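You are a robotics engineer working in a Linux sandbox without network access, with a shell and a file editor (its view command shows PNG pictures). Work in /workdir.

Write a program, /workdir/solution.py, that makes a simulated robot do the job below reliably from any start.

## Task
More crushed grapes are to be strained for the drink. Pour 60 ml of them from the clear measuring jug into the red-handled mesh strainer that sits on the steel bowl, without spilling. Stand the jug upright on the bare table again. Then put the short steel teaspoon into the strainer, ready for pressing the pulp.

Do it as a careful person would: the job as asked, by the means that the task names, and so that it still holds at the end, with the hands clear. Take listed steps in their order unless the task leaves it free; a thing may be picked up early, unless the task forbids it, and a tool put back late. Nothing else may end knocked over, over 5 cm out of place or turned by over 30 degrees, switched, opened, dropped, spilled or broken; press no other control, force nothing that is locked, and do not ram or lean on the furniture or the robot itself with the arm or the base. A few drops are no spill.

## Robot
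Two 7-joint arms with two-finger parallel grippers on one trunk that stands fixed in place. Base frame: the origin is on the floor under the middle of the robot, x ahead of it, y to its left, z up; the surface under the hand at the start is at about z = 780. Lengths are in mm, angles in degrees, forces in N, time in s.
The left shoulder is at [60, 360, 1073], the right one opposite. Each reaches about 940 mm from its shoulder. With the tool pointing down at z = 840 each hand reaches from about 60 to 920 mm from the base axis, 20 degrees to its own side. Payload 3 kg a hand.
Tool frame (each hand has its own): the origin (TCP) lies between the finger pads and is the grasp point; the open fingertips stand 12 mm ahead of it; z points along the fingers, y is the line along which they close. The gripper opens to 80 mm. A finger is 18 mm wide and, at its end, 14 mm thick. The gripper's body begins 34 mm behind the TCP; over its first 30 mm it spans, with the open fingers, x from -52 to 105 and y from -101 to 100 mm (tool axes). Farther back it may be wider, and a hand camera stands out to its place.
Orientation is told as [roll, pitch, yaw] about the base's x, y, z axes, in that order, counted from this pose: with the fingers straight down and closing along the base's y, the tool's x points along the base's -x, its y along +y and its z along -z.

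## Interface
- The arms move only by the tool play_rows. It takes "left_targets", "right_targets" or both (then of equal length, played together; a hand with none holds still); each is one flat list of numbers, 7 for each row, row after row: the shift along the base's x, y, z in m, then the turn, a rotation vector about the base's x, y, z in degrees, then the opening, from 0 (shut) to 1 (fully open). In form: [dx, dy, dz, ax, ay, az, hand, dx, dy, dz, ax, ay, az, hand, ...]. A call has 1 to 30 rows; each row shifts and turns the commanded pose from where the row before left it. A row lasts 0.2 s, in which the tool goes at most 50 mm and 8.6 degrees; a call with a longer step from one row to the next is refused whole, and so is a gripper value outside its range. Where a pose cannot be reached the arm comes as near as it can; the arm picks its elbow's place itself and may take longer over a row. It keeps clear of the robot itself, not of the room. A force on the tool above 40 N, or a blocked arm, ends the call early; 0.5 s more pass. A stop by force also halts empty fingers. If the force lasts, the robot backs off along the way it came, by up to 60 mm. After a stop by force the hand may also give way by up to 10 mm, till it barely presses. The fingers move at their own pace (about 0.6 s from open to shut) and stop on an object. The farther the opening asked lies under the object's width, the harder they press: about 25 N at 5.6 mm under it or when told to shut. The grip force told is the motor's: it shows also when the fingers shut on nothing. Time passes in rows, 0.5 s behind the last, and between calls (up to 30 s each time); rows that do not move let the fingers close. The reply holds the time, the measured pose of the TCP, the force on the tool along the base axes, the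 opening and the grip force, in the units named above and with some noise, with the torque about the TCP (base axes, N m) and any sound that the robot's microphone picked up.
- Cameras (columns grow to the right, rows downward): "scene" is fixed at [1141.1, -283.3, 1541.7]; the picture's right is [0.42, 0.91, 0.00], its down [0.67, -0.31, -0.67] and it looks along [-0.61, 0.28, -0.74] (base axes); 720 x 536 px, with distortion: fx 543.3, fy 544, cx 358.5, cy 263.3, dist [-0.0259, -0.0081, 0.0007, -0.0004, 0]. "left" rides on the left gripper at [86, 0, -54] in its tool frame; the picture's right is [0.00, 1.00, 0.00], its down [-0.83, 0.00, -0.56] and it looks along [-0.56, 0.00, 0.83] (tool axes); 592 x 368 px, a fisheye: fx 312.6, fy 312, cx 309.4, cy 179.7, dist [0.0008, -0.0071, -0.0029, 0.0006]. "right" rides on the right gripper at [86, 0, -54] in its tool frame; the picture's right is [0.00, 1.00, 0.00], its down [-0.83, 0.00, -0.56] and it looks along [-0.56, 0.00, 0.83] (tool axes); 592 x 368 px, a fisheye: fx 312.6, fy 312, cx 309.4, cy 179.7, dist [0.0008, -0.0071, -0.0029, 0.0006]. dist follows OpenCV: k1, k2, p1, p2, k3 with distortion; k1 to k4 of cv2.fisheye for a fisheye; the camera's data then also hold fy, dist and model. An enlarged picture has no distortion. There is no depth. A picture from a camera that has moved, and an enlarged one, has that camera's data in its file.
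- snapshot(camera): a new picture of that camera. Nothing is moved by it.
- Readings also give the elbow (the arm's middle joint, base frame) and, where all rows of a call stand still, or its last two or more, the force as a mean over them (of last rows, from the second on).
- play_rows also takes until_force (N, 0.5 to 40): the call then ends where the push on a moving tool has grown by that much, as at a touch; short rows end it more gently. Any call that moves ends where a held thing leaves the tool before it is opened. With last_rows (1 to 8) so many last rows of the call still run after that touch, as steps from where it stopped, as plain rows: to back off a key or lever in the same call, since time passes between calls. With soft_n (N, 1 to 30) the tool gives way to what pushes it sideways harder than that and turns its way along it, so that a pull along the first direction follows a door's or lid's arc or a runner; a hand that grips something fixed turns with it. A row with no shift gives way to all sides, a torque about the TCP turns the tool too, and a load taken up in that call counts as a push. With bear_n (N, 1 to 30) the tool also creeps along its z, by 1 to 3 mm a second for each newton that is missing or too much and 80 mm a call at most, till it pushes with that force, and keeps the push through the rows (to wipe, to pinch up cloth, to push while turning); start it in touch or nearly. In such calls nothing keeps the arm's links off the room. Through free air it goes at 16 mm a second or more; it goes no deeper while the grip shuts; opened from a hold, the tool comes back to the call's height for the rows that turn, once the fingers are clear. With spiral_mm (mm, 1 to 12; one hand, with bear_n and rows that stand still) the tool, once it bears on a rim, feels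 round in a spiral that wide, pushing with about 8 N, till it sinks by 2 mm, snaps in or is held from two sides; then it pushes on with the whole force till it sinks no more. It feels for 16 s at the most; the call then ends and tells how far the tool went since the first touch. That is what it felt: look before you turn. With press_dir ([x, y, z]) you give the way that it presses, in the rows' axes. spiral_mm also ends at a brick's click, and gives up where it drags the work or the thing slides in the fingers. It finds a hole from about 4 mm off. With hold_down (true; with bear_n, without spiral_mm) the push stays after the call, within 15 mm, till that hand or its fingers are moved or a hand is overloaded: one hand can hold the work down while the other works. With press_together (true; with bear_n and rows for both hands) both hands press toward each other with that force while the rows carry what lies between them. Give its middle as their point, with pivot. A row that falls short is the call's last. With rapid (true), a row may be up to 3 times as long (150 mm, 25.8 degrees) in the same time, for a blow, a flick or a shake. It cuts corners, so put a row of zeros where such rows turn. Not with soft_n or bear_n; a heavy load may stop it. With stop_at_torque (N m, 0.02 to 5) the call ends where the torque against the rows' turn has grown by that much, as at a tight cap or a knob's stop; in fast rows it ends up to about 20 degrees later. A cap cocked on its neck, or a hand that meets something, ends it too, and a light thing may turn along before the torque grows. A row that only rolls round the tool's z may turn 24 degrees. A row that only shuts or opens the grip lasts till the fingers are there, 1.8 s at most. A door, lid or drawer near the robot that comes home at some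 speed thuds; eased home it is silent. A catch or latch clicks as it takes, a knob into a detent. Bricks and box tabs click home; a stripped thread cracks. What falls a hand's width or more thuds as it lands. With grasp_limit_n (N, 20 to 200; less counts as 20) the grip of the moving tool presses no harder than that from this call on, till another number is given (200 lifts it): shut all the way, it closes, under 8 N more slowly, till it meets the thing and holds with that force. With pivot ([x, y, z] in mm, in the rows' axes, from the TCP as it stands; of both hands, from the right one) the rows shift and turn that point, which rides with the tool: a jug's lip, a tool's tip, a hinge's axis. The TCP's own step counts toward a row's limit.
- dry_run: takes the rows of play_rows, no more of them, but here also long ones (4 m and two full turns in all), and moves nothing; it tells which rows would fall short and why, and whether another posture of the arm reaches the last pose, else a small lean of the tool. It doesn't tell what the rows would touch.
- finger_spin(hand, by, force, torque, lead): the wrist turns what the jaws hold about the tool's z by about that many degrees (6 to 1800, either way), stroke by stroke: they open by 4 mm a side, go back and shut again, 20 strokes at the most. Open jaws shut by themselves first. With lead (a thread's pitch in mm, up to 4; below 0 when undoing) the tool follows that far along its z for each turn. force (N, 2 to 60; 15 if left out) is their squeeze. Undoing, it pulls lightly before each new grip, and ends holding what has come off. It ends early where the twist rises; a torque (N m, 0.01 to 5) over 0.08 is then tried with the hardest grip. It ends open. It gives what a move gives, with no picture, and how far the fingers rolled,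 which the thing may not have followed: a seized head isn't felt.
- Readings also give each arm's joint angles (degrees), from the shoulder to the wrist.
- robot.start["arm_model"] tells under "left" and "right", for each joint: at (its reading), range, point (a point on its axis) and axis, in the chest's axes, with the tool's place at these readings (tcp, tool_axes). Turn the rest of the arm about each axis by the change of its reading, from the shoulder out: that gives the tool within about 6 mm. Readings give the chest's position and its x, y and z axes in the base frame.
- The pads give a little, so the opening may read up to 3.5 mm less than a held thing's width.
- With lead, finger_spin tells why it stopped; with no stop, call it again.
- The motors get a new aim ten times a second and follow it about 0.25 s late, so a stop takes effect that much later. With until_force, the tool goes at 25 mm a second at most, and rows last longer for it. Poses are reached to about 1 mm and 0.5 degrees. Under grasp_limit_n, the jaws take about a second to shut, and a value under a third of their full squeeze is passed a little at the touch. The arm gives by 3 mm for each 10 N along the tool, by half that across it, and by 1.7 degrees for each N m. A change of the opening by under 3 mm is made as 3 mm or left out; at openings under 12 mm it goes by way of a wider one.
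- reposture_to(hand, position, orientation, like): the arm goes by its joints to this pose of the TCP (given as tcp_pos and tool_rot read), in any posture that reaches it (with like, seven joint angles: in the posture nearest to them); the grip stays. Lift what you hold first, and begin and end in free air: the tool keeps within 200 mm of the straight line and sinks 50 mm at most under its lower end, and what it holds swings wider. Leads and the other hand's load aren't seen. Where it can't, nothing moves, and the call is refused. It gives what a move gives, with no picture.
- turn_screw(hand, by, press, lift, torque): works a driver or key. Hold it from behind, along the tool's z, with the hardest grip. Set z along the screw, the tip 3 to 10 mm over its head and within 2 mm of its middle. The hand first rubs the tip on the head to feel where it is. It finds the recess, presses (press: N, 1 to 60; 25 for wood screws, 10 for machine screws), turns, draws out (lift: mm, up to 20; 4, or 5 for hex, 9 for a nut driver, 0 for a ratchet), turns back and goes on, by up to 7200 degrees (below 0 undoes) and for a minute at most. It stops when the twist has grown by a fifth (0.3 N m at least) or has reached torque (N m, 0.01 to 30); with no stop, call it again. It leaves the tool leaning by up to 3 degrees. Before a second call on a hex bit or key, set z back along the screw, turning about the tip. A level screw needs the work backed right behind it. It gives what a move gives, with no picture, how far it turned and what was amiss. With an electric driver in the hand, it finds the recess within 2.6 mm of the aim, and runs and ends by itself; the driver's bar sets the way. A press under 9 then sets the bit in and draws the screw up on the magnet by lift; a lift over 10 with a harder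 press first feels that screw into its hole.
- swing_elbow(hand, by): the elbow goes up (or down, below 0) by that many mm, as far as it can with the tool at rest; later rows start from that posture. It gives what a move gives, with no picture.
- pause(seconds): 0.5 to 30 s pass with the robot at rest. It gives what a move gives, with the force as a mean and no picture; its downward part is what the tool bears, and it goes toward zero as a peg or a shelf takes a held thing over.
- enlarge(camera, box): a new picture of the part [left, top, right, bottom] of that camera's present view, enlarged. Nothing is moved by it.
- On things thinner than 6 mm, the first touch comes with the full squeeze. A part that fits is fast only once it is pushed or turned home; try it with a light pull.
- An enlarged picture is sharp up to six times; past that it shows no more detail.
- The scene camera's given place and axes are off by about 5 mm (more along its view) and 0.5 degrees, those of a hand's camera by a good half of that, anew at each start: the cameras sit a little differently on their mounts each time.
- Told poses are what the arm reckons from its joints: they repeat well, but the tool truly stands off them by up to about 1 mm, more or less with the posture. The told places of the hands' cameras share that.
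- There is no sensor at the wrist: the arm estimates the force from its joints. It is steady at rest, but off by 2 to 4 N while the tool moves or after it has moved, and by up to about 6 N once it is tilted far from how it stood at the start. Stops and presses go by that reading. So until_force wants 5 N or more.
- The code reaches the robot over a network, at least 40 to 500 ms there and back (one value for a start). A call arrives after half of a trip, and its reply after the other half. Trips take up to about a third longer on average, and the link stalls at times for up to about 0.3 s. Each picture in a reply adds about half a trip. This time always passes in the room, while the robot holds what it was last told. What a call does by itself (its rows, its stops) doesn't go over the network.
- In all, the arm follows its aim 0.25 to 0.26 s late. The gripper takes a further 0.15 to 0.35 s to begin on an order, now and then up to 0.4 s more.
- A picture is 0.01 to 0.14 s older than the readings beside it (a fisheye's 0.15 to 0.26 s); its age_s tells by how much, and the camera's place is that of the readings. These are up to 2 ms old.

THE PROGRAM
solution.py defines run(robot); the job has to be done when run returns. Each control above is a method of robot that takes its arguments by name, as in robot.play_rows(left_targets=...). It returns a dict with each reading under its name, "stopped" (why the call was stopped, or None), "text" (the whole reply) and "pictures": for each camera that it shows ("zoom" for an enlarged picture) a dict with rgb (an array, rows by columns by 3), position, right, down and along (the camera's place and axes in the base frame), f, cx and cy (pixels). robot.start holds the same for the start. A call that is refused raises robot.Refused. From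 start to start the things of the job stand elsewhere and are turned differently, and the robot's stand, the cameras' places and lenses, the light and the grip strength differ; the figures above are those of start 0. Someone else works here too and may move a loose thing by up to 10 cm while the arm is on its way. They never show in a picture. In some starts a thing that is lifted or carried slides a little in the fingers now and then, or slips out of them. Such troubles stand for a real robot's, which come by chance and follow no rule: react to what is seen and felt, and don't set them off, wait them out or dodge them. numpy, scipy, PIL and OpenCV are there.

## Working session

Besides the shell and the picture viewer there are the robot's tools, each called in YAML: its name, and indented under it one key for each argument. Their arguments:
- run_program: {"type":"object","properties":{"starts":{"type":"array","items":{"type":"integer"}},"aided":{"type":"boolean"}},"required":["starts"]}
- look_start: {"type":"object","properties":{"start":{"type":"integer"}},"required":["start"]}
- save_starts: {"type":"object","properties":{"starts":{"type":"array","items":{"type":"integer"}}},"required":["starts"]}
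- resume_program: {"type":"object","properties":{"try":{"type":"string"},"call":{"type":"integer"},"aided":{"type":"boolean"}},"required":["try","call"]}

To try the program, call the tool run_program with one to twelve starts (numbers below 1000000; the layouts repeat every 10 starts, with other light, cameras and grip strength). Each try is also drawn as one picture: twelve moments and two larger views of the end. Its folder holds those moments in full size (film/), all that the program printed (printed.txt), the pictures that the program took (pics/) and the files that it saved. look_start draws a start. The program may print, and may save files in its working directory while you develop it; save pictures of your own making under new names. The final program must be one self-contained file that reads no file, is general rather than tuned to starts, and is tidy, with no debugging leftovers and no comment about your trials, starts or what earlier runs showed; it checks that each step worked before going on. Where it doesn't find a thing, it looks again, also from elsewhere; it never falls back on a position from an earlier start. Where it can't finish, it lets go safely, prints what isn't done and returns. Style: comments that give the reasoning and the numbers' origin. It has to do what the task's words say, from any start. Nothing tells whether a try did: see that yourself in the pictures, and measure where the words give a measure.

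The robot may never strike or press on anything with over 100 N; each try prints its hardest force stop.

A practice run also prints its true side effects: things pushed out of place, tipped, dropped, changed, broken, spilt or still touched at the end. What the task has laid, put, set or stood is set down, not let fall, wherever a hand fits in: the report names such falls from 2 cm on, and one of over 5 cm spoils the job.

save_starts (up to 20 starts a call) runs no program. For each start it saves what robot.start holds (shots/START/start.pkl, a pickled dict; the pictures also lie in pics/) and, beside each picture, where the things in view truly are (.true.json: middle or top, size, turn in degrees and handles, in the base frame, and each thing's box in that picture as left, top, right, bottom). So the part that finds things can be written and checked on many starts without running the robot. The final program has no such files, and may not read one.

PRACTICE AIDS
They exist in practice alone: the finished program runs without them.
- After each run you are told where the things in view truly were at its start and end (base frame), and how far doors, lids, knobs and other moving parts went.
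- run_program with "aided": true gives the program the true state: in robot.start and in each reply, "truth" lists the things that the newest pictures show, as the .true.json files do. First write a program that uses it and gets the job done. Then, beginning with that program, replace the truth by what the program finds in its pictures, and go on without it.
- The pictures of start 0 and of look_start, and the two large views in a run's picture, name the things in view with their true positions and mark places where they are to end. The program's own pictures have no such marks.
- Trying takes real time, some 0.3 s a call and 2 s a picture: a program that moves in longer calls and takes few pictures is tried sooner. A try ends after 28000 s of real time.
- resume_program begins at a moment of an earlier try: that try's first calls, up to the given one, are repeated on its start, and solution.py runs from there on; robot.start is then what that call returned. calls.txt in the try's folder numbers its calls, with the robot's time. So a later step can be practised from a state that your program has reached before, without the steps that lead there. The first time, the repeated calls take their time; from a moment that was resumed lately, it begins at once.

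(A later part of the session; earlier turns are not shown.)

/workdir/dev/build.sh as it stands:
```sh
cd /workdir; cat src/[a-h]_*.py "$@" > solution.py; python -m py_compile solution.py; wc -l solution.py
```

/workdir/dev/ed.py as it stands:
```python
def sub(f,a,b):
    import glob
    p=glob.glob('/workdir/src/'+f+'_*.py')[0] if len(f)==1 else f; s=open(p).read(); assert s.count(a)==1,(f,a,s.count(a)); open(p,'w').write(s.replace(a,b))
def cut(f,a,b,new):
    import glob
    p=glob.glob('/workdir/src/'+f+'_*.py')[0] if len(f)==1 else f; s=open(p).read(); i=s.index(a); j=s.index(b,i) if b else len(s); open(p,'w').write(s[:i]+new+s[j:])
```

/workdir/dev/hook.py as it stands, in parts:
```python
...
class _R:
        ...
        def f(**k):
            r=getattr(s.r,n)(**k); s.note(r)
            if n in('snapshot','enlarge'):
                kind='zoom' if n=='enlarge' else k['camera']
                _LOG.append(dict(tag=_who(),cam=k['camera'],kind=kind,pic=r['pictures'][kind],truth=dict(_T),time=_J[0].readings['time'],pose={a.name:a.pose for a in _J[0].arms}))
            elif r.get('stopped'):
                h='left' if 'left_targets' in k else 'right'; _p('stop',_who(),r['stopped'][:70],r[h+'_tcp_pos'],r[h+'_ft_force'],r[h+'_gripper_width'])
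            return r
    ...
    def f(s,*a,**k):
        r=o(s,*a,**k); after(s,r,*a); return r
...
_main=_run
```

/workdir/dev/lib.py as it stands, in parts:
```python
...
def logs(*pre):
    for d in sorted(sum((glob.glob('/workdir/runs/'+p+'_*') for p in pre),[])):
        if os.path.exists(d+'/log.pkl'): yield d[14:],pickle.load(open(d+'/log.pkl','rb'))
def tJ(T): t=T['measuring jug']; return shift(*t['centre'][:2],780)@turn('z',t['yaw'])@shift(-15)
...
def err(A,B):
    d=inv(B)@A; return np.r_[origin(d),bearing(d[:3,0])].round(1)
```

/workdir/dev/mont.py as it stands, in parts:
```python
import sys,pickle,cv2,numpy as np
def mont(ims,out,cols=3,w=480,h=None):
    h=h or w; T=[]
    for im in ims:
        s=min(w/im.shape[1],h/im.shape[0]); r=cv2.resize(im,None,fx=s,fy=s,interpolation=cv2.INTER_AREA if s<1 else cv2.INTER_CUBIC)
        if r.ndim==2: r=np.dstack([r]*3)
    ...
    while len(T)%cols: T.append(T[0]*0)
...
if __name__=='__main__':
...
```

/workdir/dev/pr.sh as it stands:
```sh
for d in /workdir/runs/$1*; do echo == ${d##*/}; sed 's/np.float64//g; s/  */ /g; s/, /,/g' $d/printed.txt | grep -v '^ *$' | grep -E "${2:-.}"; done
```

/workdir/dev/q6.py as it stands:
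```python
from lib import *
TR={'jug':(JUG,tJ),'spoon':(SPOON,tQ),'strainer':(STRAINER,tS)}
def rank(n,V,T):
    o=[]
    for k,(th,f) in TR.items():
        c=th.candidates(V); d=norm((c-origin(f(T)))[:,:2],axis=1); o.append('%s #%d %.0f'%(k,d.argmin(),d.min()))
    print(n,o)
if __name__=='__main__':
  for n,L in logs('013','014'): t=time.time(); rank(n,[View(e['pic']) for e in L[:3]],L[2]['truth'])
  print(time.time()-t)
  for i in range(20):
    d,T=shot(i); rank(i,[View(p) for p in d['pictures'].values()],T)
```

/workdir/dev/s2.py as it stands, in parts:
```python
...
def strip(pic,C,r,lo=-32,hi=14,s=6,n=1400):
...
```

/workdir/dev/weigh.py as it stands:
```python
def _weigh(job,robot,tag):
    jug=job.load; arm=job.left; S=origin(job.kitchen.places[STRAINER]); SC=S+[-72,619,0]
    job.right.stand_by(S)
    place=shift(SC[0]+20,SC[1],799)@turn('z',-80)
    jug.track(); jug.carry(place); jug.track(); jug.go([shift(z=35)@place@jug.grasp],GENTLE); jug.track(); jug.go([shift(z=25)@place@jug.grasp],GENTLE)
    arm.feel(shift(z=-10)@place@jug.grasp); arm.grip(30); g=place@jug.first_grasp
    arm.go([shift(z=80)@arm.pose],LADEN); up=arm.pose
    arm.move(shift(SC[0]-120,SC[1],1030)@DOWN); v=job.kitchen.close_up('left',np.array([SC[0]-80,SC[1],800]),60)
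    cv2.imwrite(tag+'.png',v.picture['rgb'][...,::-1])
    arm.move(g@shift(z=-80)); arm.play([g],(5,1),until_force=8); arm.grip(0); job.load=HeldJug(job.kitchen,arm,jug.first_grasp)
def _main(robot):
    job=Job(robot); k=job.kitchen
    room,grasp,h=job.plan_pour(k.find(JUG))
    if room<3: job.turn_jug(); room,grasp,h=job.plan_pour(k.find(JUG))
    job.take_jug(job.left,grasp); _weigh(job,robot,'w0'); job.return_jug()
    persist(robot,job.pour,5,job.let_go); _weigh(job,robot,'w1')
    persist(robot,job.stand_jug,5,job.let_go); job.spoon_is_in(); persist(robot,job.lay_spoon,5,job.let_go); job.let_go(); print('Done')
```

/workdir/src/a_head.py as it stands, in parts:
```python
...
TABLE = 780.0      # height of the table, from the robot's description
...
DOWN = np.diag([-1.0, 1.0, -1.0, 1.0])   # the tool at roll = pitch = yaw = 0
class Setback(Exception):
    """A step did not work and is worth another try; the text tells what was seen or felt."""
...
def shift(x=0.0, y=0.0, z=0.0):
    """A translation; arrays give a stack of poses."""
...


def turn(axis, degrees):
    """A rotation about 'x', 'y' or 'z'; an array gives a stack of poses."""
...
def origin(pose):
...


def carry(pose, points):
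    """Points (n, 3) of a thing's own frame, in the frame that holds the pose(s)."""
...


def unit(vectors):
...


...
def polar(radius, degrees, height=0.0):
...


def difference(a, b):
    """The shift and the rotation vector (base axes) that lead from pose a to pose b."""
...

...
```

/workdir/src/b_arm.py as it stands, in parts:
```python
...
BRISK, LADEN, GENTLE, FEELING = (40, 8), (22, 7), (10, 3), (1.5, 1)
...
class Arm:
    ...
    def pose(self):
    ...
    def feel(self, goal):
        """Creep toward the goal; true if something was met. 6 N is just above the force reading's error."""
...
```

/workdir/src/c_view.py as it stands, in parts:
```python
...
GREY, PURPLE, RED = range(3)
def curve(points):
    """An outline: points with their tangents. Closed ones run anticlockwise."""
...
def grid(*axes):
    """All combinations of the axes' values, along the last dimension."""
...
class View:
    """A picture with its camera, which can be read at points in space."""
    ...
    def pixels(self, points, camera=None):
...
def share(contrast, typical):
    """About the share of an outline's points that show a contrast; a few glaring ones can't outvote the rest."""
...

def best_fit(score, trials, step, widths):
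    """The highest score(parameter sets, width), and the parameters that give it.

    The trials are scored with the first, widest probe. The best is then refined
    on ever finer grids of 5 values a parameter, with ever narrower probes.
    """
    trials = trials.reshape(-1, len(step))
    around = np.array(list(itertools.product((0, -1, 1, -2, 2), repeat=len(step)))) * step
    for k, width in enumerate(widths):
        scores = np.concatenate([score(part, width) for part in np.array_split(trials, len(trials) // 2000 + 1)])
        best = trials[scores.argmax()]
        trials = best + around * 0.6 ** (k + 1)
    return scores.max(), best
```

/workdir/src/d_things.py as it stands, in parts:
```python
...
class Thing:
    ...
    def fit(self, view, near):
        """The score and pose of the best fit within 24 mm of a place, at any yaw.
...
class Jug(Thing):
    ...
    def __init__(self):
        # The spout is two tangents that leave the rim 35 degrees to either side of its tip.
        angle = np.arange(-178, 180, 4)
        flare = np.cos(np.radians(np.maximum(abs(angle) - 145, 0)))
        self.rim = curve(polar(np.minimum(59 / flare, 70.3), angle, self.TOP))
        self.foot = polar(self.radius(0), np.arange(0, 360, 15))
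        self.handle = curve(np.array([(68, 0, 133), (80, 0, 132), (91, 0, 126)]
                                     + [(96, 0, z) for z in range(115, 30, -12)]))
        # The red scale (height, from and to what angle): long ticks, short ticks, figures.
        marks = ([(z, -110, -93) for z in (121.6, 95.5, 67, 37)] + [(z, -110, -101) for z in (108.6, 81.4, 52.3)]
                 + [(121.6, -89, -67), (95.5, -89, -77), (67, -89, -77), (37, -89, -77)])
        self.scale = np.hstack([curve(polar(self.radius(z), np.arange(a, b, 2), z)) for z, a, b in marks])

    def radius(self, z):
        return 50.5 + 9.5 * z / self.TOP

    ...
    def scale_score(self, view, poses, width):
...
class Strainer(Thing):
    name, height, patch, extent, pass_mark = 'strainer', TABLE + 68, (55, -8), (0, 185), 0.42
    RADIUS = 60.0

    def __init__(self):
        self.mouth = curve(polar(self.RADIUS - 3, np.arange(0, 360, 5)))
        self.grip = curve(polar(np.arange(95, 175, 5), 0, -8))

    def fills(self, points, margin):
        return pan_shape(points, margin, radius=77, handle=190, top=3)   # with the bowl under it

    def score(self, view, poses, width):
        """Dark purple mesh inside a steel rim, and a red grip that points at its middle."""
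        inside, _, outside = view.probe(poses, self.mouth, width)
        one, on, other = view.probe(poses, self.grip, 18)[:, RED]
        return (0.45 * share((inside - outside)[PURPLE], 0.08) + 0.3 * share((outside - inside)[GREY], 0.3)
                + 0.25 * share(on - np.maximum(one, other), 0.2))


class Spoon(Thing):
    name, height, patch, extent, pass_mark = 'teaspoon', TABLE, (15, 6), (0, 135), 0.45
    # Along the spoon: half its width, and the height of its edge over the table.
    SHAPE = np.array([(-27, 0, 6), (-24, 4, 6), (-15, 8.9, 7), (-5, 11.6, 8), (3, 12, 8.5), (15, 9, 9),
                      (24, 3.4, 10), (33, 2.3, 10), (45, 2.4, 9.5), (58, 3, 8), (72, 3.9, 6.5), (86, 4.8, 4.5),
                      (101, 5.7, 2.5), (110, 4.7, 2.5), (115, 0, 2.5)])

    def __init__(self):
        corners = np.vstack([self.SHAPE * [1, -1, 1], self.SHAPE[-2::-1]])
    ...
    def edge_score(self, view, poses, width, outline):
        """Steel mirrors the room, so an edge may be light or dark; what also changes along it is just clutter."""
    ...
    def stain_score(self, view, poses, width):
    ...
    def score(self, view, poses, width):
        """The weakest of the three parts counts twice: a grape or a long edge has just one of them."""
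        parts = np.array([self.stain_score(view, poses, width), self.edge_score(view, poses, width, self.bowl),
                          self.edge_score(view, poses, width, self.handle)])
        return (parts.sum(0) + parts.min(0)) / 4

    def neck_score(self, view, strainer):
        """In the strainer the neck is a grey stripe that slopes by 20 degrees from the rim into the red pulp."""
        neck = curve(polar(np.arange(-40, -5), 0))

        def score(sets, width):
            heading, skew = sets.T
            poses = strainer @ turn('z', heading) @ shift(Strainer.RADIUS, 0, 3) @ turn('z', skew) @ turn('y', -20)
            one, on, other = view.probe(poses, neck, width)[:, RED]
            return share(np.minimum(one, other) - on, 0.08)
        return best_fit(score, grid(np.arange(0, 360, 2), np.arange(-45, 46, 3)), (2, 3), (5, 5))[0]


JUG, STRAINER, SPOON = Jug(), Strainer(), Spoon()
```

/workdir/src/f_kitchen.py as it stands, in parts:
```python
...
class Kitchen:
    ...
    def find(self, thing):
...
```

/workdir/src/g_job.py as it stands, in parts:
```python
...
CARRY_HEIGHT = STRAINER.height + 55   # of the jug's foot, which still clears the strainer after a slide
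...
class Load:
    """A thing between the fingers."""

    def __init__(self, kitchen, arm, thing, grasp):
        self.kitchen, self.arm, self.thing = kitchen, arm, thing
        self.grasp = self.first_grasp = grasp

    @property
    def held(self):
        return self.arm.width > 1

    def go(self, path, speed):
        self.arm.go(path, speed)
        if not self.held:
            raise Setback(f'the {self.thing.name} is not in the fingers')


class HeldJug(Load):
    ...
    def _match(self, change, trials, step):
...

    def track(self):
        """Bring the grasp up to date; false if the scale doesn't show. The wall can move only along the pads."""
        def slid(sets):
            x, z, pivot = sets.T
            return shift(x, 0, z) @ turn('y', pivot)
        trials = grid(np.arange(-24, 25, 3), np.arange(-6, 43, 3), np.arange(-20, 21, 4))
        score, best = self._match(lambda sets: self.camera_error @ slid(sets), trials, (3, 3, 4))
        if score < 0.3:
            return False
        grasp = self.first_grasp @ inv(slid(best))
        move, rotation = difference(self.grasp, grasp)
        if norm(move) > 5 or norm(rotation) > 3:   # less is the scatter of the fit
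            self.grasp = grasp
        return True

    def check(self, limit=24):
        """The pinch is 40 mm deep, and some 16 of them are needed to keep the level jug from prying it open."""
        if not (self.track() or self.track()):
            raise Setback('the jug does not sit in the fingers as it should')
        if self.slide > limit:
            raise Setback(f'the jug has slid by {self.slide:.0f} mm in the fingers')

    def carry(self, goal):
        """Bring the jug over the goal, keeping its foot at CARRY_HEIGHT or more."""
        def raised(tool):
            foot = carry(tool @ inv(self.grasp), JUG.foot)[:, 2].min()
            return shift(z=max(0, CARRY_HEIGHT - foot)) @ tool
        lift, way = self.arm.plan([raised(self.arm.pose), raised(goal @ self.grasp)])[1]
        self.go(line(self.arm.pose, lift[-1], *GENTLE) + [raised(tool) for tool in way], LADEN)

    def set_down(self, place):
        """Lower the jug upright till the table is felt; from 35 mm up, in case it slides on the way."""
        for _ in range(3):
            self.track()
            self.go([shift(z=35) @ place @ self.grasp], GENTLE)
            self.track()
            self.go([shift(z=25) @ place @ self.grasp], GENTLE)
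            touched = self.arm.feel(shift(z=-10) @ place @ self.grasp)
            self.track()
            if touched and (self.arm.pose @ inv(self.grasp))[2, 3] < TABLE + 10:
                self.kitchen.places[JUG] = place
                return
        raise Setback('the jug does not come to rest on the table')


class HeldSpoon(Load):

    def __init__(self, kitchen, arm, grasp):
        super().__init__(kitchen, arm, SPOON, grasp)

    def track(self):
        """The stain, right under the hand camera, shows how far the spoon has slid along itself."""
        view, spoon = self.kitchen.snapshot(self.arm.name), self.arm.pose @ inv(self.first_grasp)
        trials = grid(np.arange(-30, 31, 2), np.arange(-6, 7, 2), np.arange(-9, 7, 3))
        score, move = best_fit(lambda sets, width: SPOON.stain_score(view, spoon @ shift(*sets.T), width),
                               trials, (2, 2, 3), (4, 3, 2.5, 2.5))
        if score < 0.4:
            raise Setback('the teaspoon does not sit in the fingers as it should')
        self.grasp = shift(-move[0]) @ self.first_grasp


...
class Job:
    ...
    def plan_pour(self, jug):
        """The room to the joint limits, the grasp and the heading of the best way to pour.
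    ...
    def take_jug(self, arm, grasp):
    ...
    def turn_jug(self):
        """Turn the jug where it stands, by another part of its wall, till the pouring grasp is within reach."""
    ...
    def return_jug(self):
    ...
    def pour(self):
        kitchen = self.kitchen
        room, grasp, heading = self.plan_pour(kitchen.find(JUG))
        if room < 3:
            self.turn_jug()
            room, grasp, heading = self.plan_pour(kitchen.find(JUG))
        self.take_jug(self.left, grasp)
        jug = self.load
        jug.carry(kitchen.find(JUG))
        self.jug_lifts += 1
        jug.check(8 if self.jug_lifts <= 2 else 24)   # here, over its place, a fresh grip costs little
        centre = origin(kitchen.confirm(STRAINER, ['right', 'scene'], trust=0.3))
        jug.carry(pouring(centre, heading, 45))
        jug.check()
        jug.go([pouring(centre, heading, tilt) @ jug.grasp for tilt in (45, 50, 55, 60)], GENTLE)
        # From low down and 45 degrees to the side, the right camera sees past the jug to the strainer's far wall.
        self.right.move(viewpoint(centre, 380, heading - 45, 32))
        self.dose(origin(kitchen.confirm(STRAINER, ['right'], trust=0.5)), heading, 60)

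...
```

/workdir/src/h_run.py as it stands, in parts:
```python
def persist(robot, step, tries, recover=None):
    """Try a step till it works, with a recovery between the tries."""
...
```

```bash
cd /workdir/dev && cat q7.py && python - <<'E'
from ed import *
cut('d',"        # The red scale (height","    def radius",'''        # The red scale (height, from and to what angle, step): long ticks, short ticks and the bolder figures.
        marks = ([(z, -110, -93, 3) for z in (121.6, 95.5, 67, 37)] + [(z, -110, -101, 3) for z in (108.6, 81.4, 52.3)]
                 + [(z, -89, -77, 1) for z in (95.5, 67, 37)] + [(121.6, -89, -67, 1)])
        self.scale = np.hstack([curve(polar(self.radius(z), np.arange(*angles), z)) for z, *angles in marks])

''')
cut('d','''        return (0.45 * share((inside - outside)[PURPLE]''',"class Spoon",'''        mesh = 0.6 * share((inside - outside)[PURPLE], 0.08) + 0.4 * share((outside - inside)[GREY], 0.3)
        return all_of(mesh, share(on - np.maximum(one, other), 0.3))


''')
cut('d','''        """The weakest of the three''',"    def neck_score",'''        return all_of(self.stain_score(view, poses, width), self.edge_score(view, poses, width, self.bowl),
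                      self.edge_score(view, poses, width, self.handle))

''')
sub('c',"def best_fit(",'''def all_of(*scores):
    """A mean in which the weakest part counts twice, since a thing that only looks alike lacks some part."""
    return (sum(scores) + np.min(scores, 0)) / (len(scores) + 1)


def best_fit(''')
E
cat > t1.py <<'E'
from lib import *
import re
# t1.py THING regex runs...
th={'J':JUG,'S':STRAINER,'Q':SPOON}[sys.argv[1]]; tf={'J':tJ,'S':tS,'Q':tQ}[sys.argv[1]]
for name,L in logs(*sys.argv[3:]):
    out=[]; T={}
    for e in L[::-1]: T.update(e['truth'])
    for i,e in enumerate(L):
        T.update(e['truth'])
        if len(out)>=7: break
        if 'fit' in e:
            if e['fit'][0]!=th.name: continue
            near=e['fit'][1]
        elif name<'016' and re.search(sys.argv[2],e['tag']) and (e['kind']=='zoom' or 'hover2' in e['tag']): near=origin(tf(T))+[8,-9,0]
        else: continue
        s,P=th.fit(View(e['pic']),near); d=err(P,tf(T))
        out.append('%d%s %.2f %.0f/%.0f'%(i,e['cam'][0],s,norm(d[:2]),d[3]))
    print(name,' | '.join(out))
E
python t1.py J 'survey jug|jug hover' 013 014 016 017 & python t1.py S 'survey strainer|strainer rest|pool 65' 013 014 016 017 > /tmp/s.txt; wait; cat /tmp/s.txt
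```

```text
from q6 import *
import re
k=sys.argv[1]; th,f=TR[k]; rng=np.random.default_rng(0); ims=[]
for n,L in logs(*sys.argv[2].split(',')):
    o=[]
    for e in L:
        if re.search(sys.argv[3],e['tag']+'/'+e['cam']+'/'+e['kind']):
            v=View(e['pic']); J=f(e['truth']); t=time.time(); s,F=th.fit(v,origin(J)+rng.uniform(-8,8,3)); t=time.time()-t
            E=err(F,J); o.append('%s %s %s %.2f'%(e['tag'].replace(k,'').strip(),e['cam'][0],E.round().astype(int).tolist(),s))
            if abs(E).max()>12 or s<.5: ims.append(draw(v,[carry(F,c[0]) for c in th.__dict__.values() if c.ndim==3],1))
    print(n,' | '.join(o).replace(', ',','),'%.1fs'%t)
if ims: mont(ims,'/workdir/pics/m.png',4,450,450)
013_start0 3l 0.61 2/-1 | 4r 0.72 5/-0 | 5s 0.41 10/-1 | 13l 0.77 3/-2 | 14l 0.69 2/-1
014_start1 3l 0.90 4/-0 | 4r 0.73 4/1 | 5s 0.31 4/-1 | 13l 0.80 2/-0 | 14l 0.67 2/-1
014_start16 3l 0.69 4/0 | 4r 0.63 4/1 | 5s 0.58 9/-1 | 13l 0.88 5/-2 | 14l 0.68 3/1
014_start2 3l 0.73 3/0 | 4r 0.82 4/-1 | 5s 0.70 9/0 | 13l 0.77 4/0 | 14l 0.61 3/1
014_start3 3l 0.90 6/-1 | 4r 0.71 4/-0 | 5s 0.54 9/-0 | 13l 0.83 4/1 | 14l 0.57 7/0
014_start5 3l 0.68 5/-0 | 4r 0.79 2/1 | 5s 0.88 2/1 | 13l 0.88 4/-2 | 14l 0.68 5/-2
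014_start8 3l 0.49 3/0 | 4r 0.60 3/1 | 5s 0.75 4/-0 | 13l 0.81 4/1 | 14l 0.73 4/1
016_start107 4l 0.89 2/-0 | 7l 0.84 2/1 | 8l 0.78 2/1 | 62l 0.70 1/0
016_start108 4l 0.18 483/-52 | 5r 0.15 459/156 | 6s 0.25 451/-92 | 7l 0.72 2/0 | 9l 0.62 3/2 | 10l 0.42 2/-2 | 14l 0.18 482/-52
017_start118 6l 0.72 2/0 | 9l 0.59 5/1 | 10l 0.40 5/-2 | 12l 0.90 5/1 | 13l 0.72 5/-2
017_start124 4l 0.53 3/-0 | 5r 0.61 3/1 | 7l 0.55 7/-0
017_start126 4l 0.66 5/-0 | 6l 0.94 3/2 | 7l 0.85 3/2
017_start129 4l 0.58 0/1 | 6l 0.87 1/2 | 7l 0.70 2/-1
013_start0 9l 0.52 9/3 | 10r 0.37 5/-0 | 11s 0.37 11/-1 | 17r 0.54 5/-3 | 21r 0.44 4/-147
014_start1 9l 0.35 4/3 | 10r 0.32 5/1 | 11s 0.44 15/5 | 17r 0.46 9/-7 | 19r 0.43 4/-140
014_start16 9l 0.33 3/4 | 10r 0.41 7/1 | 11s 0.43 14/-2 | 17r 0.51 12/-4 | 19r 0.47 4/-153
014_start2 9l 0.39 8/5 | 10r 0.36 3/1 | 11s 0.43 19/0 | 17r 0.49 0/-3 | 19r 0.45 3/-152
014_start3 9l 0.28 8/3 | 10r 0.30 8/-6 | 11s 0.35 14/3 | 17r 0.52 17/-6 | 19r 0.38 4/-135
014_start5 9l 0.38 6/4 | 10r 0.33 9/0 | 11s 0.40 5/1 | 17r 0.46 11/-3 | 19r 0.43 3/-151
014_start8 9l 0.30 5/4 | 10r 0.43 3/-1 | 11s 0.47 6/3 | 17r 0.51 5/-5 | 19r 0.43 3/-154
016_start107 3l 0.69 4/4 | 11r 0.80 4/-4 | 13r 0.83 1/-3 | 14r 0.42 2/-154 | 66l 0.85 4/4 | 67r 0.81 2/-1
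016_start108 3l 0.59 4/4
017_start118 3l 0.50 4/4 | 4r 0.29 10/129 | 5s 0.53 8/4
017_start124 3l 0.60 15/4
017_start126 3l 0.75 9/4
017_start129 3l 0.52 6/5
```

```bash
cd /workdir/dev && python - <<'E'
from ed import *
sub('d',"(0, 185), 0.42","(0, 185), 0.38")
cut('g',"    @property\n    def slide","    def carry(self, goal)",'''    def track(self):
        """Bring the grasp up to date, and return how far the jug has slid. The wall can move only along the pads."""
        def slid(sets):
            x, z, pivot = np.transpose(sets)
            return shift(x, 0, z) @ turn('y', pivot)
        trials = grid(np.arange(-24, 25, 3), np.arange(-6, 43, 3), np.arange(-20, 21, 4))
        score, best = self._match(lambda sets: self.camera_error @ slid(sets), trials, (3, 3, 4))
        if score < 0.25 or best[1] > 32:   # it hangs askew, by its very rim
            best = (0, 40, 0)
        grasp = self.first_grasp @ inv(slid(best))
        move, rotation = difference(self.grasp, grasp)
        if norm(move) > 5 or norm(rotation) > 3:   # less is the scatter of the fit
            self.grasp = grasp
        return best[1]

    def check(self, limit=24):
        """The pinch is 40 mm deep, and some 16 of them are needed to keep the level jug from prying it open."""
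        if self.track() > limit:
            raise Setback('the jug has slid in the fingers')

''')
cut('g',"    def set_down","class HeldSpoon",'''    def set_down(self, place):
        """Lower the jug upright till the table is felt twice at one height; one stop may be a stray reading."""
        for height in (50, 25):
            self.track()
            height = min(height, (self.arm.pose @ inv(self.grasp))[2, 3] - TABLE + 5)
            self.go([shift(z=height) @ place @ self.grasp], GENTLE)
        last = np.inf
        while self.arm.feel(shift(z=self.first_grasp[2, 3] - self.grasp[2, 3] - 12) @ place @ self.grasp):
            if self.arm.pose[2, 3] > last - 4:
                self.kitchen.places[JUG] = place
                return
            last = self.arm.pose[2, 3]
        raise Setback('the jug does not come to rest on the table')


''')
sub('g','''        jug.carry(kitchen.find(JUG))
        self.jug_lifts += 1
        jug.check(8 if self.jug_lifts <= 2 else 24)   # here, over its place, a fresh grip costs little
''','''        self.jug_lifts += 1
        for height in (50, CARRY_HEIGHT - TABLE):
            jug.go([shift(z=height) @ kitchen.find(JUG) @ jug.grasp], GENTLE)
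            jug.check(8 if self.jug_lifts <= 3 else 24)   # here, over its place, a fresh grip costs little
''')
sub('weigh.py',"arm.move(shift(SC[0]-120,SC[1],1030)@DOWN);","arm.go([shift(-70,0,20)@arm.pose]);")
sub('weigh.py',"    jug.track(); jug.carry(place);","    jug.carry(place);")
cut('weigh.py',"def _main","    persist(robot,job.pour",'''def _main(robot):
    job=Job(robot); k=job.kitchen
    def first():
        room,grasp,h=job.plan_pour(k.find(JUG))
        if room<3: job.turn_jug(); room,grasp,h=job.plan_pour(k.find(JUG))
        job.take_jug(job.left,grasp)
        for z in (50,120): job.load.go([shift(z=z)@k.find(JUG)@job.load.grasp],GENTLE); job.load.check(8)
    persist(robot,first,5,job.let_go); _weigh(job,robot,'w0'); job.return_jug()
''')
E
cd .. && bash dev/build.sh dev/hook.py dev/weigh.py
```

```text
1134 solution.py
```

run_program:
  starts: [118,124,126,129]
  aided: true

```text
start 118: the program ran to its end; ended at 378 s after 207 calls; force stops 0; side effects: none; picture: runs/019_start118/film.png
truly, at the start (base frame, mm): measuring jug middle [411.0, 384.0, 852.0], turned -52.0 degrees; mesh strainer middle [693.0, 71.0, 830.0], turned -112.0 degrees; dark wooden table top [770.0, 50.0, 780.0], turned -90.0 degrees; teaspoon middle [498.0, 149.0, 784.0], turned 75.0 degrees; ice cube middle [640.0, -267.0, 792.0], turned 102.0 degrees; ice cube middle [614.0, -289.0, 792.0], turned -104.0 degrees; ice cube middle [656.0, -296.0, 792.0], turned 146.0 degrees; ribbed glass middle [790.0, -285.0, 838.0], turned -90.0 degrees; ice cube middle [690.0, -301.0, 792.0], turned 3.0 degrees; ice dish middle [645.0, -315.0, 798.0], turned -90.0 degrees; ice cube middle [603.0, -317.0, 792.0], turned 148.0 degrees; ice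 cube middle [645.0, -328.0, 792.0], turned 132.0 degrees; steel bowl middle [745.0, 48.0, 812.0], turned -90.0 degrees; ice cube middle [683.0, -340.0, 792.0], turned -3.0 degrees; ice cube middle [616.0, -352.0, 792.0], turned 147.0 degrees; ice cube middle [651.0, -361.0, 792.0], turned -140.0 degrees
truly, at the end (base frame, mm): measuring jug middle [416.0, 385.0, 852.0], turned 0.0 degrees; mesh strainer middle [692.0, 71.0, 830.0], turned -112.0 degrees; teaspoon middle [718.0, 46.0, 841.0], turned -175.0 degrees; ribbed glass middle [500.0, 770.0, 1388.0], turned -90.0 degrees; honey jar middle [620.0, 770.0, 1378.0], turned 0.0 degrees
truly, parts that move: left table drawer slides from 0 (shut) to 320 (open) mm: 0 at the start, 0 to 0 on the way, 0 at the end; kitchen scale tare button slides from 0 (shut) to 2 (open) mm: -0 at the start, -0 to -0 on the way, -0 at the end; blender speed dial turns from 0 (shut) to 120 (open) degrees: 0 at the start, 0 to 0 on the way, 0 at the end

start 124: the program ran to its end; ended at 282 s after 204 calls; force stops 0; side effects: none; picture: runs/019_start124/film.png
truly, at the start (base frame, mm): measuring jug middle [466.0, 187.0, 852.0], turned -101.0 degrees; mesh strainer middle [743.0, 71.0, 830.0], turned -112.0 degrees; teaspoon middle [462.0, -296.0, 784.0], turned 176.0 degrees; ice cube middle [664.0, -289.0, 792.0], turned -104.0 degrees; ice cube middle [690.0, -267.0, 792.0], turned 102.0 degrees; ice cube middle [653.0, -317.0, 792.0], turned 148.0 degrees; ice cube middle [706.0, -296.0, 792.0], turned 146.0 degrees; ice dish middle [695.0, -315.0, 798.0], turned -90.0 degrees; ice cube middle [695.0, -328.0, 792.0], turned 132.0 degrees; ice cube middle [666.0, -352.0, 792.0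], turned 147.0 degrees; ice cube middle [740.0, -301.0, 792.0], turned 3.0 degrees; ice cube middle [701.0, -361.0, 792.0], turned -140.0 degrees; ice cube middle [733.0, -340.0, 792.0], turned -3.0 degrees; ribbed glass middle [840.0, -285.0, 838.0], turned -90.0 degrees; black grape middle [674.0, 390.0, 791.0], turned -83.0 degrees; black grape middle [665.0, 414.0, 790.0], turned -174.0 degrees
truly, at the end (base frame, mm): measuring jug middle [468.0, 178.0, 852.0], turned -104.0 degrees; mesh strainer middle [742.0, 71.0, 830.0], turned -112.0 degrees; teaspoon middle [462.0, -296.0, 784.0], turned 176.0 degrees; steel bowl middle [794.0, 48.0, 812.0], turned -90.0 degrees; pineapple print placemat middle [798.0, 50.0, 781.0], its own corners [[618.0, 310.0, 781.0], [618.0, -210.0, 781.0], [978.0, -210.0, 781.0], [978.0, 310.0, 781.0]], 100% lying open; ice cube middle [690.0, -267.0, 792.0], turned 102.0 degrees; ribbed glass middle [840.0, -285.0, 838.0], turned -90.0 degrees; shaker top middle [1060.0, 175.0, 958.0], turned -90.0 degrees; ice cube middle [664.0, -289.0, 792.0], turned -104.0 degrees; ice cube middle [706.0, -296.0, 792.0], turned 146.0 degrees; ice cube middle [740.0, -301.0, 792.0], turned 3.0 degrees; ice dish middle [695.0, -315.0, 798.0], turned -90.0 degrees; ice cube middle [653.0, -317.0, 792.0], turned 148.0 degrees; ice cube middle [695.0, -328.0, 792.0], turned 132.0 degrees; bar spoon middle [1015.0, -110.0, 784.0], turned -90.0 degrees; ice cube middle [733.0, -340.0, 792.0], turned -3.0 degrees
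truly, parts that move: left table drawer slides from 0 (shut) to 320 (open) mm: 0 at the start, 0 to 0 on the way, 0 at the end; kitchen scale tare button slides from 0 (shut) to 2 (open) mm: -0 at the start, -0 to -0 on the way, -0 at the end

start 126: the program ran to its end; ended at 369 s after 218 calls; force stops 0; side effects: none; picture: runs/019_start126/film.png
truly, at the start (base frame, mm): measuring jug middle [386.0, 79.0, 852.0], turned 73.0 degrees; mesh strainer middle [693.0, 71.0, 830.0], turned -112.0 degrees; dark wooden table top [770.0, 50.0, 780.0], turned -90.0 degrees; teaspoon middle [493.0, -186.0, 784.0], turned -174.0 degrees; ice cube middle [640.0, -267.0, 792.0], turned 102.0 degrees; ice cube middle [614.0, -289.0, 792.0], turned -104.0 degrees; ice cube middle [656.0, -296.0, 792.0], turned 146.0 degrees; ice cube middle [603.0, -317.0, 792.0], turned 148.0 degrees; ice dish middle [645.0, -315.0, 798.0], turned -90.0 degrees; ice cube middle [690.0, -301.0, 792.0], turned 3.0 degrees; ice cube middle [645.0, -328.0, 792.0], turned 132.0 degrees; ribbed glass middle [790.0, -285.0, 838.0], turned -90.0 degrees; ice cube middle [616.0, -352.0, 792.0], turned 147.0 degrees; ice cube middle [683.0, -340.0, 792.0], turned -3.0 degrees; ice cube middle [651.0, -361.0, 792.0], turned -140.0 degrees; black grape middle [624.0, 390.0, 791.0], turned -83.0 degrees
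truly, at the end (base frame, mm): measuring jug middle [382.0, 87.0, 852.0], turned 76.0 degrees; mesh strainer middle [692.0, 71.0, 830.0], turned -112.0 degrees; teaspoon middle [717.0, 47.0, 841.0], turned -174.0 degrees
truly, parts that move: kitchen scale tare button slides from 0 (shut) to 2 (open) mm: -0 at the start, -0 to -0 on the way, -0 at the end; blender speed dial turns from 0 (shut) to 120 (open) degrees: 0 at the start, 0 to 0 on the way, 0 at the end

start 129: the program ran to its end; ended at 236 s after 169 calls; force stops 0; side effects: none; picture: runs/019_start129/film.png
truly, at the start (base frame, mm): measuring jug middle [452.0, 318.0, 852.0], turned 50.0 degrees; mesh strainer middle [743.0, 71.0, 830.0], turned -112.0 degrees; teaspoon middle [450.0, -279.0, 784.0], turned 167.0 degrees; black grape middle [674.0, 390.0, 791.0], turned -83.0 degrees; black grape middle [665.0, 414.0, 790.0], turned -174.0 degrees; black grape middle [706.0, 385.0, 791.0], turned 39.0 degrees; black grape middle [660.0, 441.0, 791.0], turned 67.0 degrees; black grape middle [707.0, 418.0, 791.0], turned 119.0 degrees; ice cube middle [664.0, -289.0, 792.0], turned -104.0 degrees; grape dish middle [710.0, 425.0, 798.0], turned -90.0 degrees; ice cube middle [690.0, -267.0, 792.0], turned 102.0 degrees; black grape middle [678.0, 457.0, 790.0], turned 144.0 degrees; black grape middle [744.0, 381.0, 791.0], turned -145.0 degrees; ice cube middle [653.0, -317.0, 792.0], turned 148.0 degrees; black grape middle [736.0, 403.0, 790.0], turned -62.0 degrees; black grape middle [705.0, 445.0, 790.0], turned -19.0 degrees
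truly, at the end (base frame, mm): measuring jug middle [458.0, 319.0, 852.0], turned 49.0 degrees; mesh strainer middle [742.0, 71.0, 830.0], turned -112.0 degrees; teaspoon middle [450.0, -279.0, 784.0], turned 167.0 degrees; steel bowl middle [794.0, 48.0, 812.0], turned -90.0 degrees; pineapple print placemat middle [798.0, 50.0, 781.0], its own corners [[618.0, 310.0, 781.0], [618.0, -210.0, 781.0], [978.0, -210.0, 781.0], [978.0, 310.0, 781.0]], 100% lying open; ice cube middle [690.0, -267.0, 792.0], turned 102.0 degrees; ribbed glass middle [840.0, -285.0, 838.0], turned -90.0 degrees; shaker top middle [1060.0, 175.0, 958.0], turned -90.0 degrees; ice cube middle [664.0, -289.0, 792.0], turned -104.0 degrees; ice cube middle [706.0, -296.0, 792.0], turned 146.0 degrees; ice cube middle [740.0, -301.0, 792.0], turned 3.0 degrees; ice dish middle [695.0, -315.0, 798.0], turned -90.0 degrees; ice cube middle [653.0, -317.0, 792.0], turned 148.0 degrees; ice cube middle [695.0, -328.0, 792.0], turned 132.0 degrees; bar spoon middle [1015.0, -110.0, 784.0], turned -90.0 degrees; ice cube middle [733.0, -340.0, 792.0], turned -3.0 degrees
truly, parts that move: left table drawer slides from 0 (shut) to 320 (open) mm: 0 at the start, 0 to 0 on the way, 0 at the end; kitchen scale tare button slides from 0 (shut) to 2 (open) mm: -0 at the start, -0 to -0 on the way, -0 at the end
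```

```bash
cd /workdir && cat > dev/cp.py <<'E'
# compact print of logs: cp.py run [kinds]
import sys,glob,re
kinds=sys.argv[2].split(',') if len(sys.argv)>2 else None
for d in sorted(glob.glob('/workdir/runs/'+sys.argv[1].replace('_','_start')+'*')):
    out=[]; last=None
    for l in open(d+'/printed.txt'):
        l=re.sub(r'\s+',' ',l.replace('np.float64','')).replace(', ',',').strip()
        if not l or '^^' in l: continue
        w=l.split(' '); k=w[1] if l[0]=='#' else 'msg'
        if kinds and k not in kinds+['msg']: continue
        if k=='level': s='%.0f°%s'%(float(w[2]),w[3] if w[3]=='None' else '%.0f'%float(w[3]))+('' if last==k and float(w[4])>.12 else '(%s)'%w[4])
        elif k=='match': s=w[3][1:]+(w[4] if max(map(abs,eval(w[4])))>4 else '')
        elif k=='fit': s='%s:%s%s%s'%(w[2],w[3][0].upper(),w[4][0],w[5][1:])+(w[-1] if 'err' not in w or max(map(abs,eval(w[-1])))>6 else '')
        elif k=='stop': s='z'+re.findall(r'([\d.]+)\] ',l)[0]+('' if 'changed by' in l else ' '+l)
        else: s=' '.join(w[2:]) if l[0]=='#' else l[:200]
        out.append(s if k==last and k!='msg' else '\n  '+s+'\n' if k=='msg' else '| %s %s %s'%(w[0][1:].split('.')[0],k,s)); last=k
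    print('==',d[14:],' '.join(out))
E
python dev/cp.py 019; cd dev; python - <<'E'
from lib import *
fs=sorted(glob.glob('/workdir/runs/019_*/w?.png')); print([f[18:] for f in fs])
mont([cv2.imread(f)[::-1,::-1,::-1] for f in fs],'/workdir/pics/m.png',4,260)
E
```

```text
== 019_start118 | 4 fit 3:Sl.50 4:Sr.29[-8,-6,129] 5:Ss.53 6:Jl.72 7:Tl.60 8:Tr.75 | 4 plan_pour room 1 z 117 heading 85 room 8 z 117 heading 85 | 24 fit 9:Jl.61 10:Jl.39 | 36 match .16 | 45 plan_pour room 8 z 117 heading 75 | 50 fit 12:Jl.88 13:Jl.72 | 62 match .88[2,-3,-6] .87 .86 .82 .83 | 80 stop z916.2 | 99 match .82[1,-4,-8] | 102 bare [0. 0. 0.] | 102 match .82 .83 .84 | 117 stop z897.8 z898.0 | 128 plan_pour room 8 z 117 heading 85 | 131 fit 26:Jl.88 27:Jl.70 | 143 match .86[2,-4,-7] .86 .86 | 149 fit 31:Sr.76[-5,-10,-3] | 158 match .65 | 166 fit 33:Sr.83 34:Sr.33[-2,-3,-155] | 166 gauge [748.9 46.4 854. ] 0.62 | 165 level 60°26(0.13) 60°26 60°26 | 166 match .74 | 173 level 64°26(0.13) | 174 match .75 | 176 level 68°26(0.14) | 176 match .71 | 179 level 72°26(0.14) | 179 match .71 | 181 level 76°26(0.15) | 182 match .67 | 184 level 78°26(0.15) | 185 match .65 | 187 level 80°26(0.15) | 187 match .63 | 189 level 82°26(0.14) | 190 match .68 | 192 level 84°26(0.15) | 192 match .68 | 194 level 86°33(0.29) 86°41 86°49 86°52 86°56 87°60 87°64 87°68 87°71 88°73 89°77 89°78 90°80 91°83 92°87 72°90 72°92 72°92 | 223 match .67 
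  Poured 66 ml.
 | 242 match .70 .72 | 248 stop z916.2 | 268 match .74[1,-4,-6] | 271 bare [0. 0. 0.] | 271 match .74 .86 .86 | 286 stop z898.0 z898.0 | 303 fit 83:Jl.72 84:Ss.05[18,-23,-76] | 309 neck 84 scene 0.02 | 315 fit 85:Sr.60 | 315 neck 85 right 0.05 | 315 plan_spoon left 186 | 328 fit 86:Tl.59 87:Tl.67 | 334 stop z794.3 | 354 spoon slide [-4.8 0. 0. ] 6.1 | 354 fit 89:Sr.77[-5,-9,-4] 90:Ss.47[7,6,3] | 374 neck 90 scene 0.63 
  Done
 | 378 real 1116 pics 91
== 019_start124 | 4 fit 3:Sl.60[13,-6,4] 4:Jl.53 5:Tr.64 | 4 plan_pour room 8 z 117 heading 88 | 14 fit 6:Jl.57[1,7,0] 7:Jl.36 | 25 match .78[-6,2,10] .67 .70 .87[-1,5,0] .88 | 41 stop z917.5 | 60 match .89[-6,1,10] | 61 bare [0. 0. 0.] | 61 match .88 .75 .74 | 76 stop z898.8 z898.8 | 86 plan_pour room 8 z 117 heading 88 | 88 fit 20:Jl.50 21:Jl.31 
  Setback: the jug is not where it was.
 | 103 fit 25:Jl.52 | 103 plan_pour room 8 z 117 heading 78 | 111 fit 26:Jl.53 27:Jl.29 
  Setback: the jug is not where it was.
 | 126 fit 31:Jl.52 | 126 plan_pour room 8 z 117 heading 78 | 134 fit 32:Jl.53 33:Jl.39 | 144 match .75[-4,3,10] .59 .63 | 149 fit 37:Sr.79 | 156 match .76[-1,6,2] | 163 fit 39:Sr.76 40:Sr.42[2,-1,-158] | 163 gauge [789.9 42.1 855.5] 0.56 | 163 level 60°25(0.17) 60°25 60°25 | 163 match .77[-3,6,3] | 168 level 64°25(0.16) | 169 match .76[-2,6,4] | 170 level 68°25(0.17) | 170 match .75[-3,6,4] | 172 level 72°25(0.17) | 172 match .77[-3,5,3] | 173 level 76°25(0.17) | 174 match .78[-3,6,4] | 175 level 78°25(0.18) | 175 match .79[-3,5,3] | 176 level 80°25(0.17) | 177 match .79[-3,5,4] | 178 level 82°26(0.17) | 178 match .77[-2,5,4] | 179 level 84°25(0.17) | 180 match .75[-4,7,5] | 181 level 86°25(0.16) | 182 match .71[-4,7,6] | 183 level 88°25(0.17) | 183 match .67[-3,5,5] | 184 level 90°33(0.32) 90°43 90°48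 90°52 90°55 90°60 90°64 90°66 90°68 91°70 92°72 92°74 93°78 93°81 93°82 94°84 74°89 74°89 74°88 | 204 match .70[-4,6,5] 
  Poured 63 ml.
 | 222 match .73[-3,6,5] .74[-3,5,5] | 225 stop z919.5 | 243 match .87[-5,1,12] | 245 bare [0. 0. 0.] | 245 match .87 .71 .66 | 259 stop z900.6 z900.3 | 271 fit 94:Jl.48 95:Ss.81 | 276 neck 95 scene 0.04 
  Traceback (most recent call last):
 
  File "solution.py",line 1110,in run
 
  try: _main(_R(robot))
 
  File "solution.py",line 1134,in _main
 
  persist(robot,job.stand_jug,5,job.let_go); job.spoon_is_in(); persist(robot,job.lay_spoon,5,job.let_go); job.let_go(); print('Done')
 
  File "solution.py",line 1009,in spoon_is_in
 
  self.right.move(viewpoint(centre,330,bearing(centre - self.right.shoulder),62))
 
  File "solution.py",line 213,in move
 
  self.go(sum(self.plan(goals)[1],[]),speed)
 
  File "solution.py",line 210,in go
 
  raise Setback(f'the {self.name} hand did not get to its place ({stopped or "out of reach"})')
 
  <run_path>.Setback: the right hand did not get to its place (out of reach)
 | 281 real 834 pics 96
== 019_start126 | 4 fit 3:Sl.75[4,-9,4] 4:Jl.66 5:Tr.70 | 4 plan_pour room 8 z 117 heading 86 | 23 fit 6:Jl.94 7:Jl.84 | 34 match .92 .91[1,25,2] 
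  Setback: the jug has slid in the fingers.
 | 38 match .91[0,25,2] .91[1,25,2] | 42 stop z918.4 z918.5 | 60 plan_pour room 8 z 117 heading 76 | 68 fit 12:Jl.94 13:Jl.85 | 79 match .91 .91 .90 .83 .83 | 98 stop z914.9 | 118 match .86[-1,2,5] | 120 bare [0. 0. 0.] | 120 match .86 .90[-3,9,1] .92[-2,8,1] | 137 stop z900.6 z900.6 | 147 plan_pour room 8 z 117 heading 86 | 150 fit 26:Jl.52[-2,-9,0] 27:Jl.80 | 162 match .91 .90 .89 | 167 fit 31:Sr.83 | 178 match .70 | 185 fit 33:Sr.83 34:Sr.47[-3,-2,-153] | 185 gauge [750.3 45.6 848.1] 0.74 | 184 level 60°26(0.15) 60°26 60°26 | 185 match .71 | 191 level 64°26(0.16) | 192 match .71 | 194 level 68°21(0.11) | 194 match .70 | 196 level 72°27(0.15) | 196 match .71 | 198 level 76°26(0.15) | 198 match .72 | 200 level 78°26(0.16) | 200 match .68 | 202 level 80°26(0.16) | 202 match .65 | 204 level 82°27(0.16) | 204 match .65 | 206 level 84°26(0.16) | 206 match .64 | 208 level 86°33(0.33) 86°39 86°45 86°50 86°53 87°59 87°62 87°65 87°68 88°72 88°74 89°76 90°80 90°82 91°85 71°88 71°89 71°89 | 231 match .68[-3,6,3] 
  Poured 62 ml.
 | 248 match .72[-3,5,0] .75 | 253 stop z919.2 | 271 match .83[-5,0,6] | 273 bare [0. 0. 0.] | 273 match .83 .94 .95 | 289 stop z899.4 z899.2 | 305 fit 83:Jl.45 84:Jr.61 85:Ss.47[-7,8,-2] | 311 neck 85 scene 0.06 | 318 fit 86:Sr.67 | 318 neck 86 right -0.00 | 318 plan_spoon left 186 | 330 fit 87:Tl.77 88:Tl.82 | 335 stop z794.6 | 346 spoon slide [-2.1 0. 0. ] 5.8 | 346 fit 90:Sr.21[-9,-7,1] 91:Ss.77 92:Ss.49 | 365 neck 92 scene 0.94 
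  Done
 | 368 real 1053 pics 93
== 019_start129 | 4 fit 3:Sl.53 4:Jl.57 5:Tr.62 | 4 plan_pour room 8 z 117 heading 87 | 16 fit 6:Jl.87 7:Jl.70 | 27 match .92 .92 .92 .86 .86 | 42 stop z915.3 | 61 match .88 | 62 bare [0. 0. 0.] | 62 match .88 .92 .92 | 76 stop z898.3 z898.6 | 85 plan_pour room 8 z 117 heading 77 | 88 fit 20:Jl.87 21:Jl.71 | 98 match .93 .93 .92 | 103 fit 25:Sr.76[0,-9,-3] | 113 match .74 | 119 fit 27:Sr.81 28:Sr.42[-2,-5,-158] | 119 gauge [796.1 47.4 854.4] 0.73 | 119 level 60°27(0.18) 60°27 60°26 | 119 match .76 | 125 level 64°27(0.19) | 125 match .72 | 126 level 68°26(0.18) | 127 match .72 | 128 level 72°26(0.19) | 129 match .73 | 130 level 76°26(0.19) | 130 match .72 | 131 level 78°26(0.19) | 132 match .73 | 133 level 80°26(0.19) | 134 match .74 | 135 level 82°26(0.20) | 135 match .73 | 136 level 84°26(0.20) | 137 match .71 | 138 level 86°27(0.21) | 138 match .66 | 139 level 88°26(0.18) | 140 match .64 | 141 level 90°26(0.19) | 141 match .64 | 142 level 92°26(0.19) | 142 match .65 | 144 level 94°40(0.40) 94°54 94°62 94°68 94°72 94°76 94°79 94°82 94°84 74°89 74°89 74°88 | 156 match .67 
  Poured 62 ml.
 | 174 match .69 .72 | 177 stop z915.7 | 194 match .73 | 196 bare [0. 0. 0.] | 196 match .73 .93 .93 | 209 stop z898.9 z898.6 | 225 fit 79:Jl.71 80:Ss.77[4,-8,3] | 230 neck 80 scene 0.18 
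  Traceback (most recent call last):
 
  File "solution.py",line 1110,in run
 
  try: _main(_R(robot))
 
  File "solution.py",line 1134,in _main
 
  persist(robot,job.stand_jug,5,job.let_go); job.spoon_is_in(); persist(robot,job.lay_spoon,5,job.let_go); job.let_go(); print('Done')
 
  File "solution.py",line 1009,in spoon_is_in
 
  self.right.move(viewpoint(centre,330,bearing(centre - self.right.shoulder),62))
 
  File "solution.py",line 213,in move
 
  self.go(sum(self.plan(goals)[1],[]),speed)
 
  File "solution.py",line 210,in go
 
  raise Setback(f'the {self.name} hand did not get to its place ({stopped or "out of reach"})')
 
  <run_path>.Setback: the right hand did not get to its place (out of reach)
 | 236 real 715 pics 81
['start118/w0.png', 'start118/w1.png', 'start124/w0.png', 'start124/w1.png', 'start126/w0.png', 'start126/w1.png', 'start129/w0.png', 'start129/w1.png']
```

View /workdir/pics/m.png

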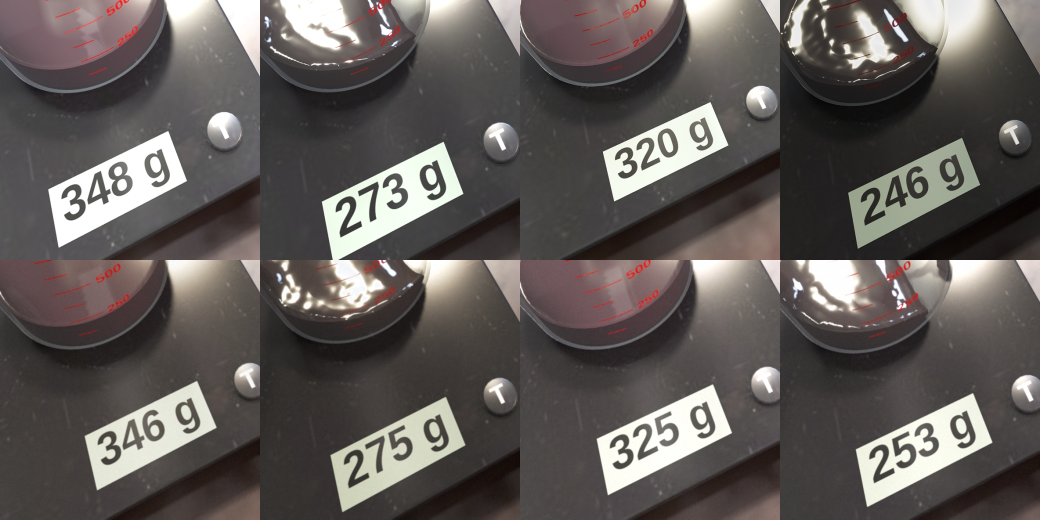

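```bash
cd /workdir/dev && cat > r6.py <<'E'
from lib import *
ims=[]
for name,L in logs('019'):
    for i,e in enumerate(L):
        if e['tag']=='close_up':
            v=View(e['pic']); J=tJ(e['truth']); J[2,3]=797.5
            sp=np.arange(-10,11,1.)
            s,b=best_fit(lambda sets,w:JUG.scale_score(v,shift(*sets.T)@J,w)-(norm(sets,axis=1)/150)**2,grid(sp,sp,sp),(1,1,1),(2.5,2.5,2.5)); J=shift(*b)@J
            z=np.arange(72,0,-.125)[:,None]; a=np.arange(-112,-74,.2)[None]
            px=v.pixels(carry(J,polar(JUG.radius(z),a,z).reshape(-1,3))).reshape(len(z),-1,2)
            im=cv2.remap(v.picture['rgb'],px,None,cv2.INTER_CUBIC); im=np.clip(im*(110/np.median(im)),0,255).astype(np.uint8)
            for zz in range(0,72,2):
                y=int((72-zz)*8); im[y:y+1,:10 if zz%10==0 else 4]=(0,255,0)
            ims.append(im); print(name,i,b.round(1),s, np.degrees(np.arcsin(unit(v.eye-origin(J)-[-50,0,25])[2])).round(1))
cv2.imwrite('/workdir/pics/m.png',np.hstack(ims)[...,::-1])
E
python r6.py
```

```text
019_start118 19 [-2.6  2.   1.2] 0.38743528846846687 60.0
019_start118 76 [-0.4  1.6 -2.2] 0.321023246969223 60.1
019_start124 13 [ 6.6  0.  -7.6] 0.4174102742801242 59.9
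019_start124 87 [ 8.6 -0.4 -5.2] 0.41196731548690796 57.5
019_start126 19 [ 4.  0. -1.] 0.44377236850526597 59.5
019_start126 76 [ 3.  0. -1.] 0.31265571472379894 58.1
019_start129 13 [ 4.6  0.4 -4.3] 0.42097383981185066 60.1
019_start129 72 [-0.6 -1.4 -0.4] 0.37895693073383757 59.9
```

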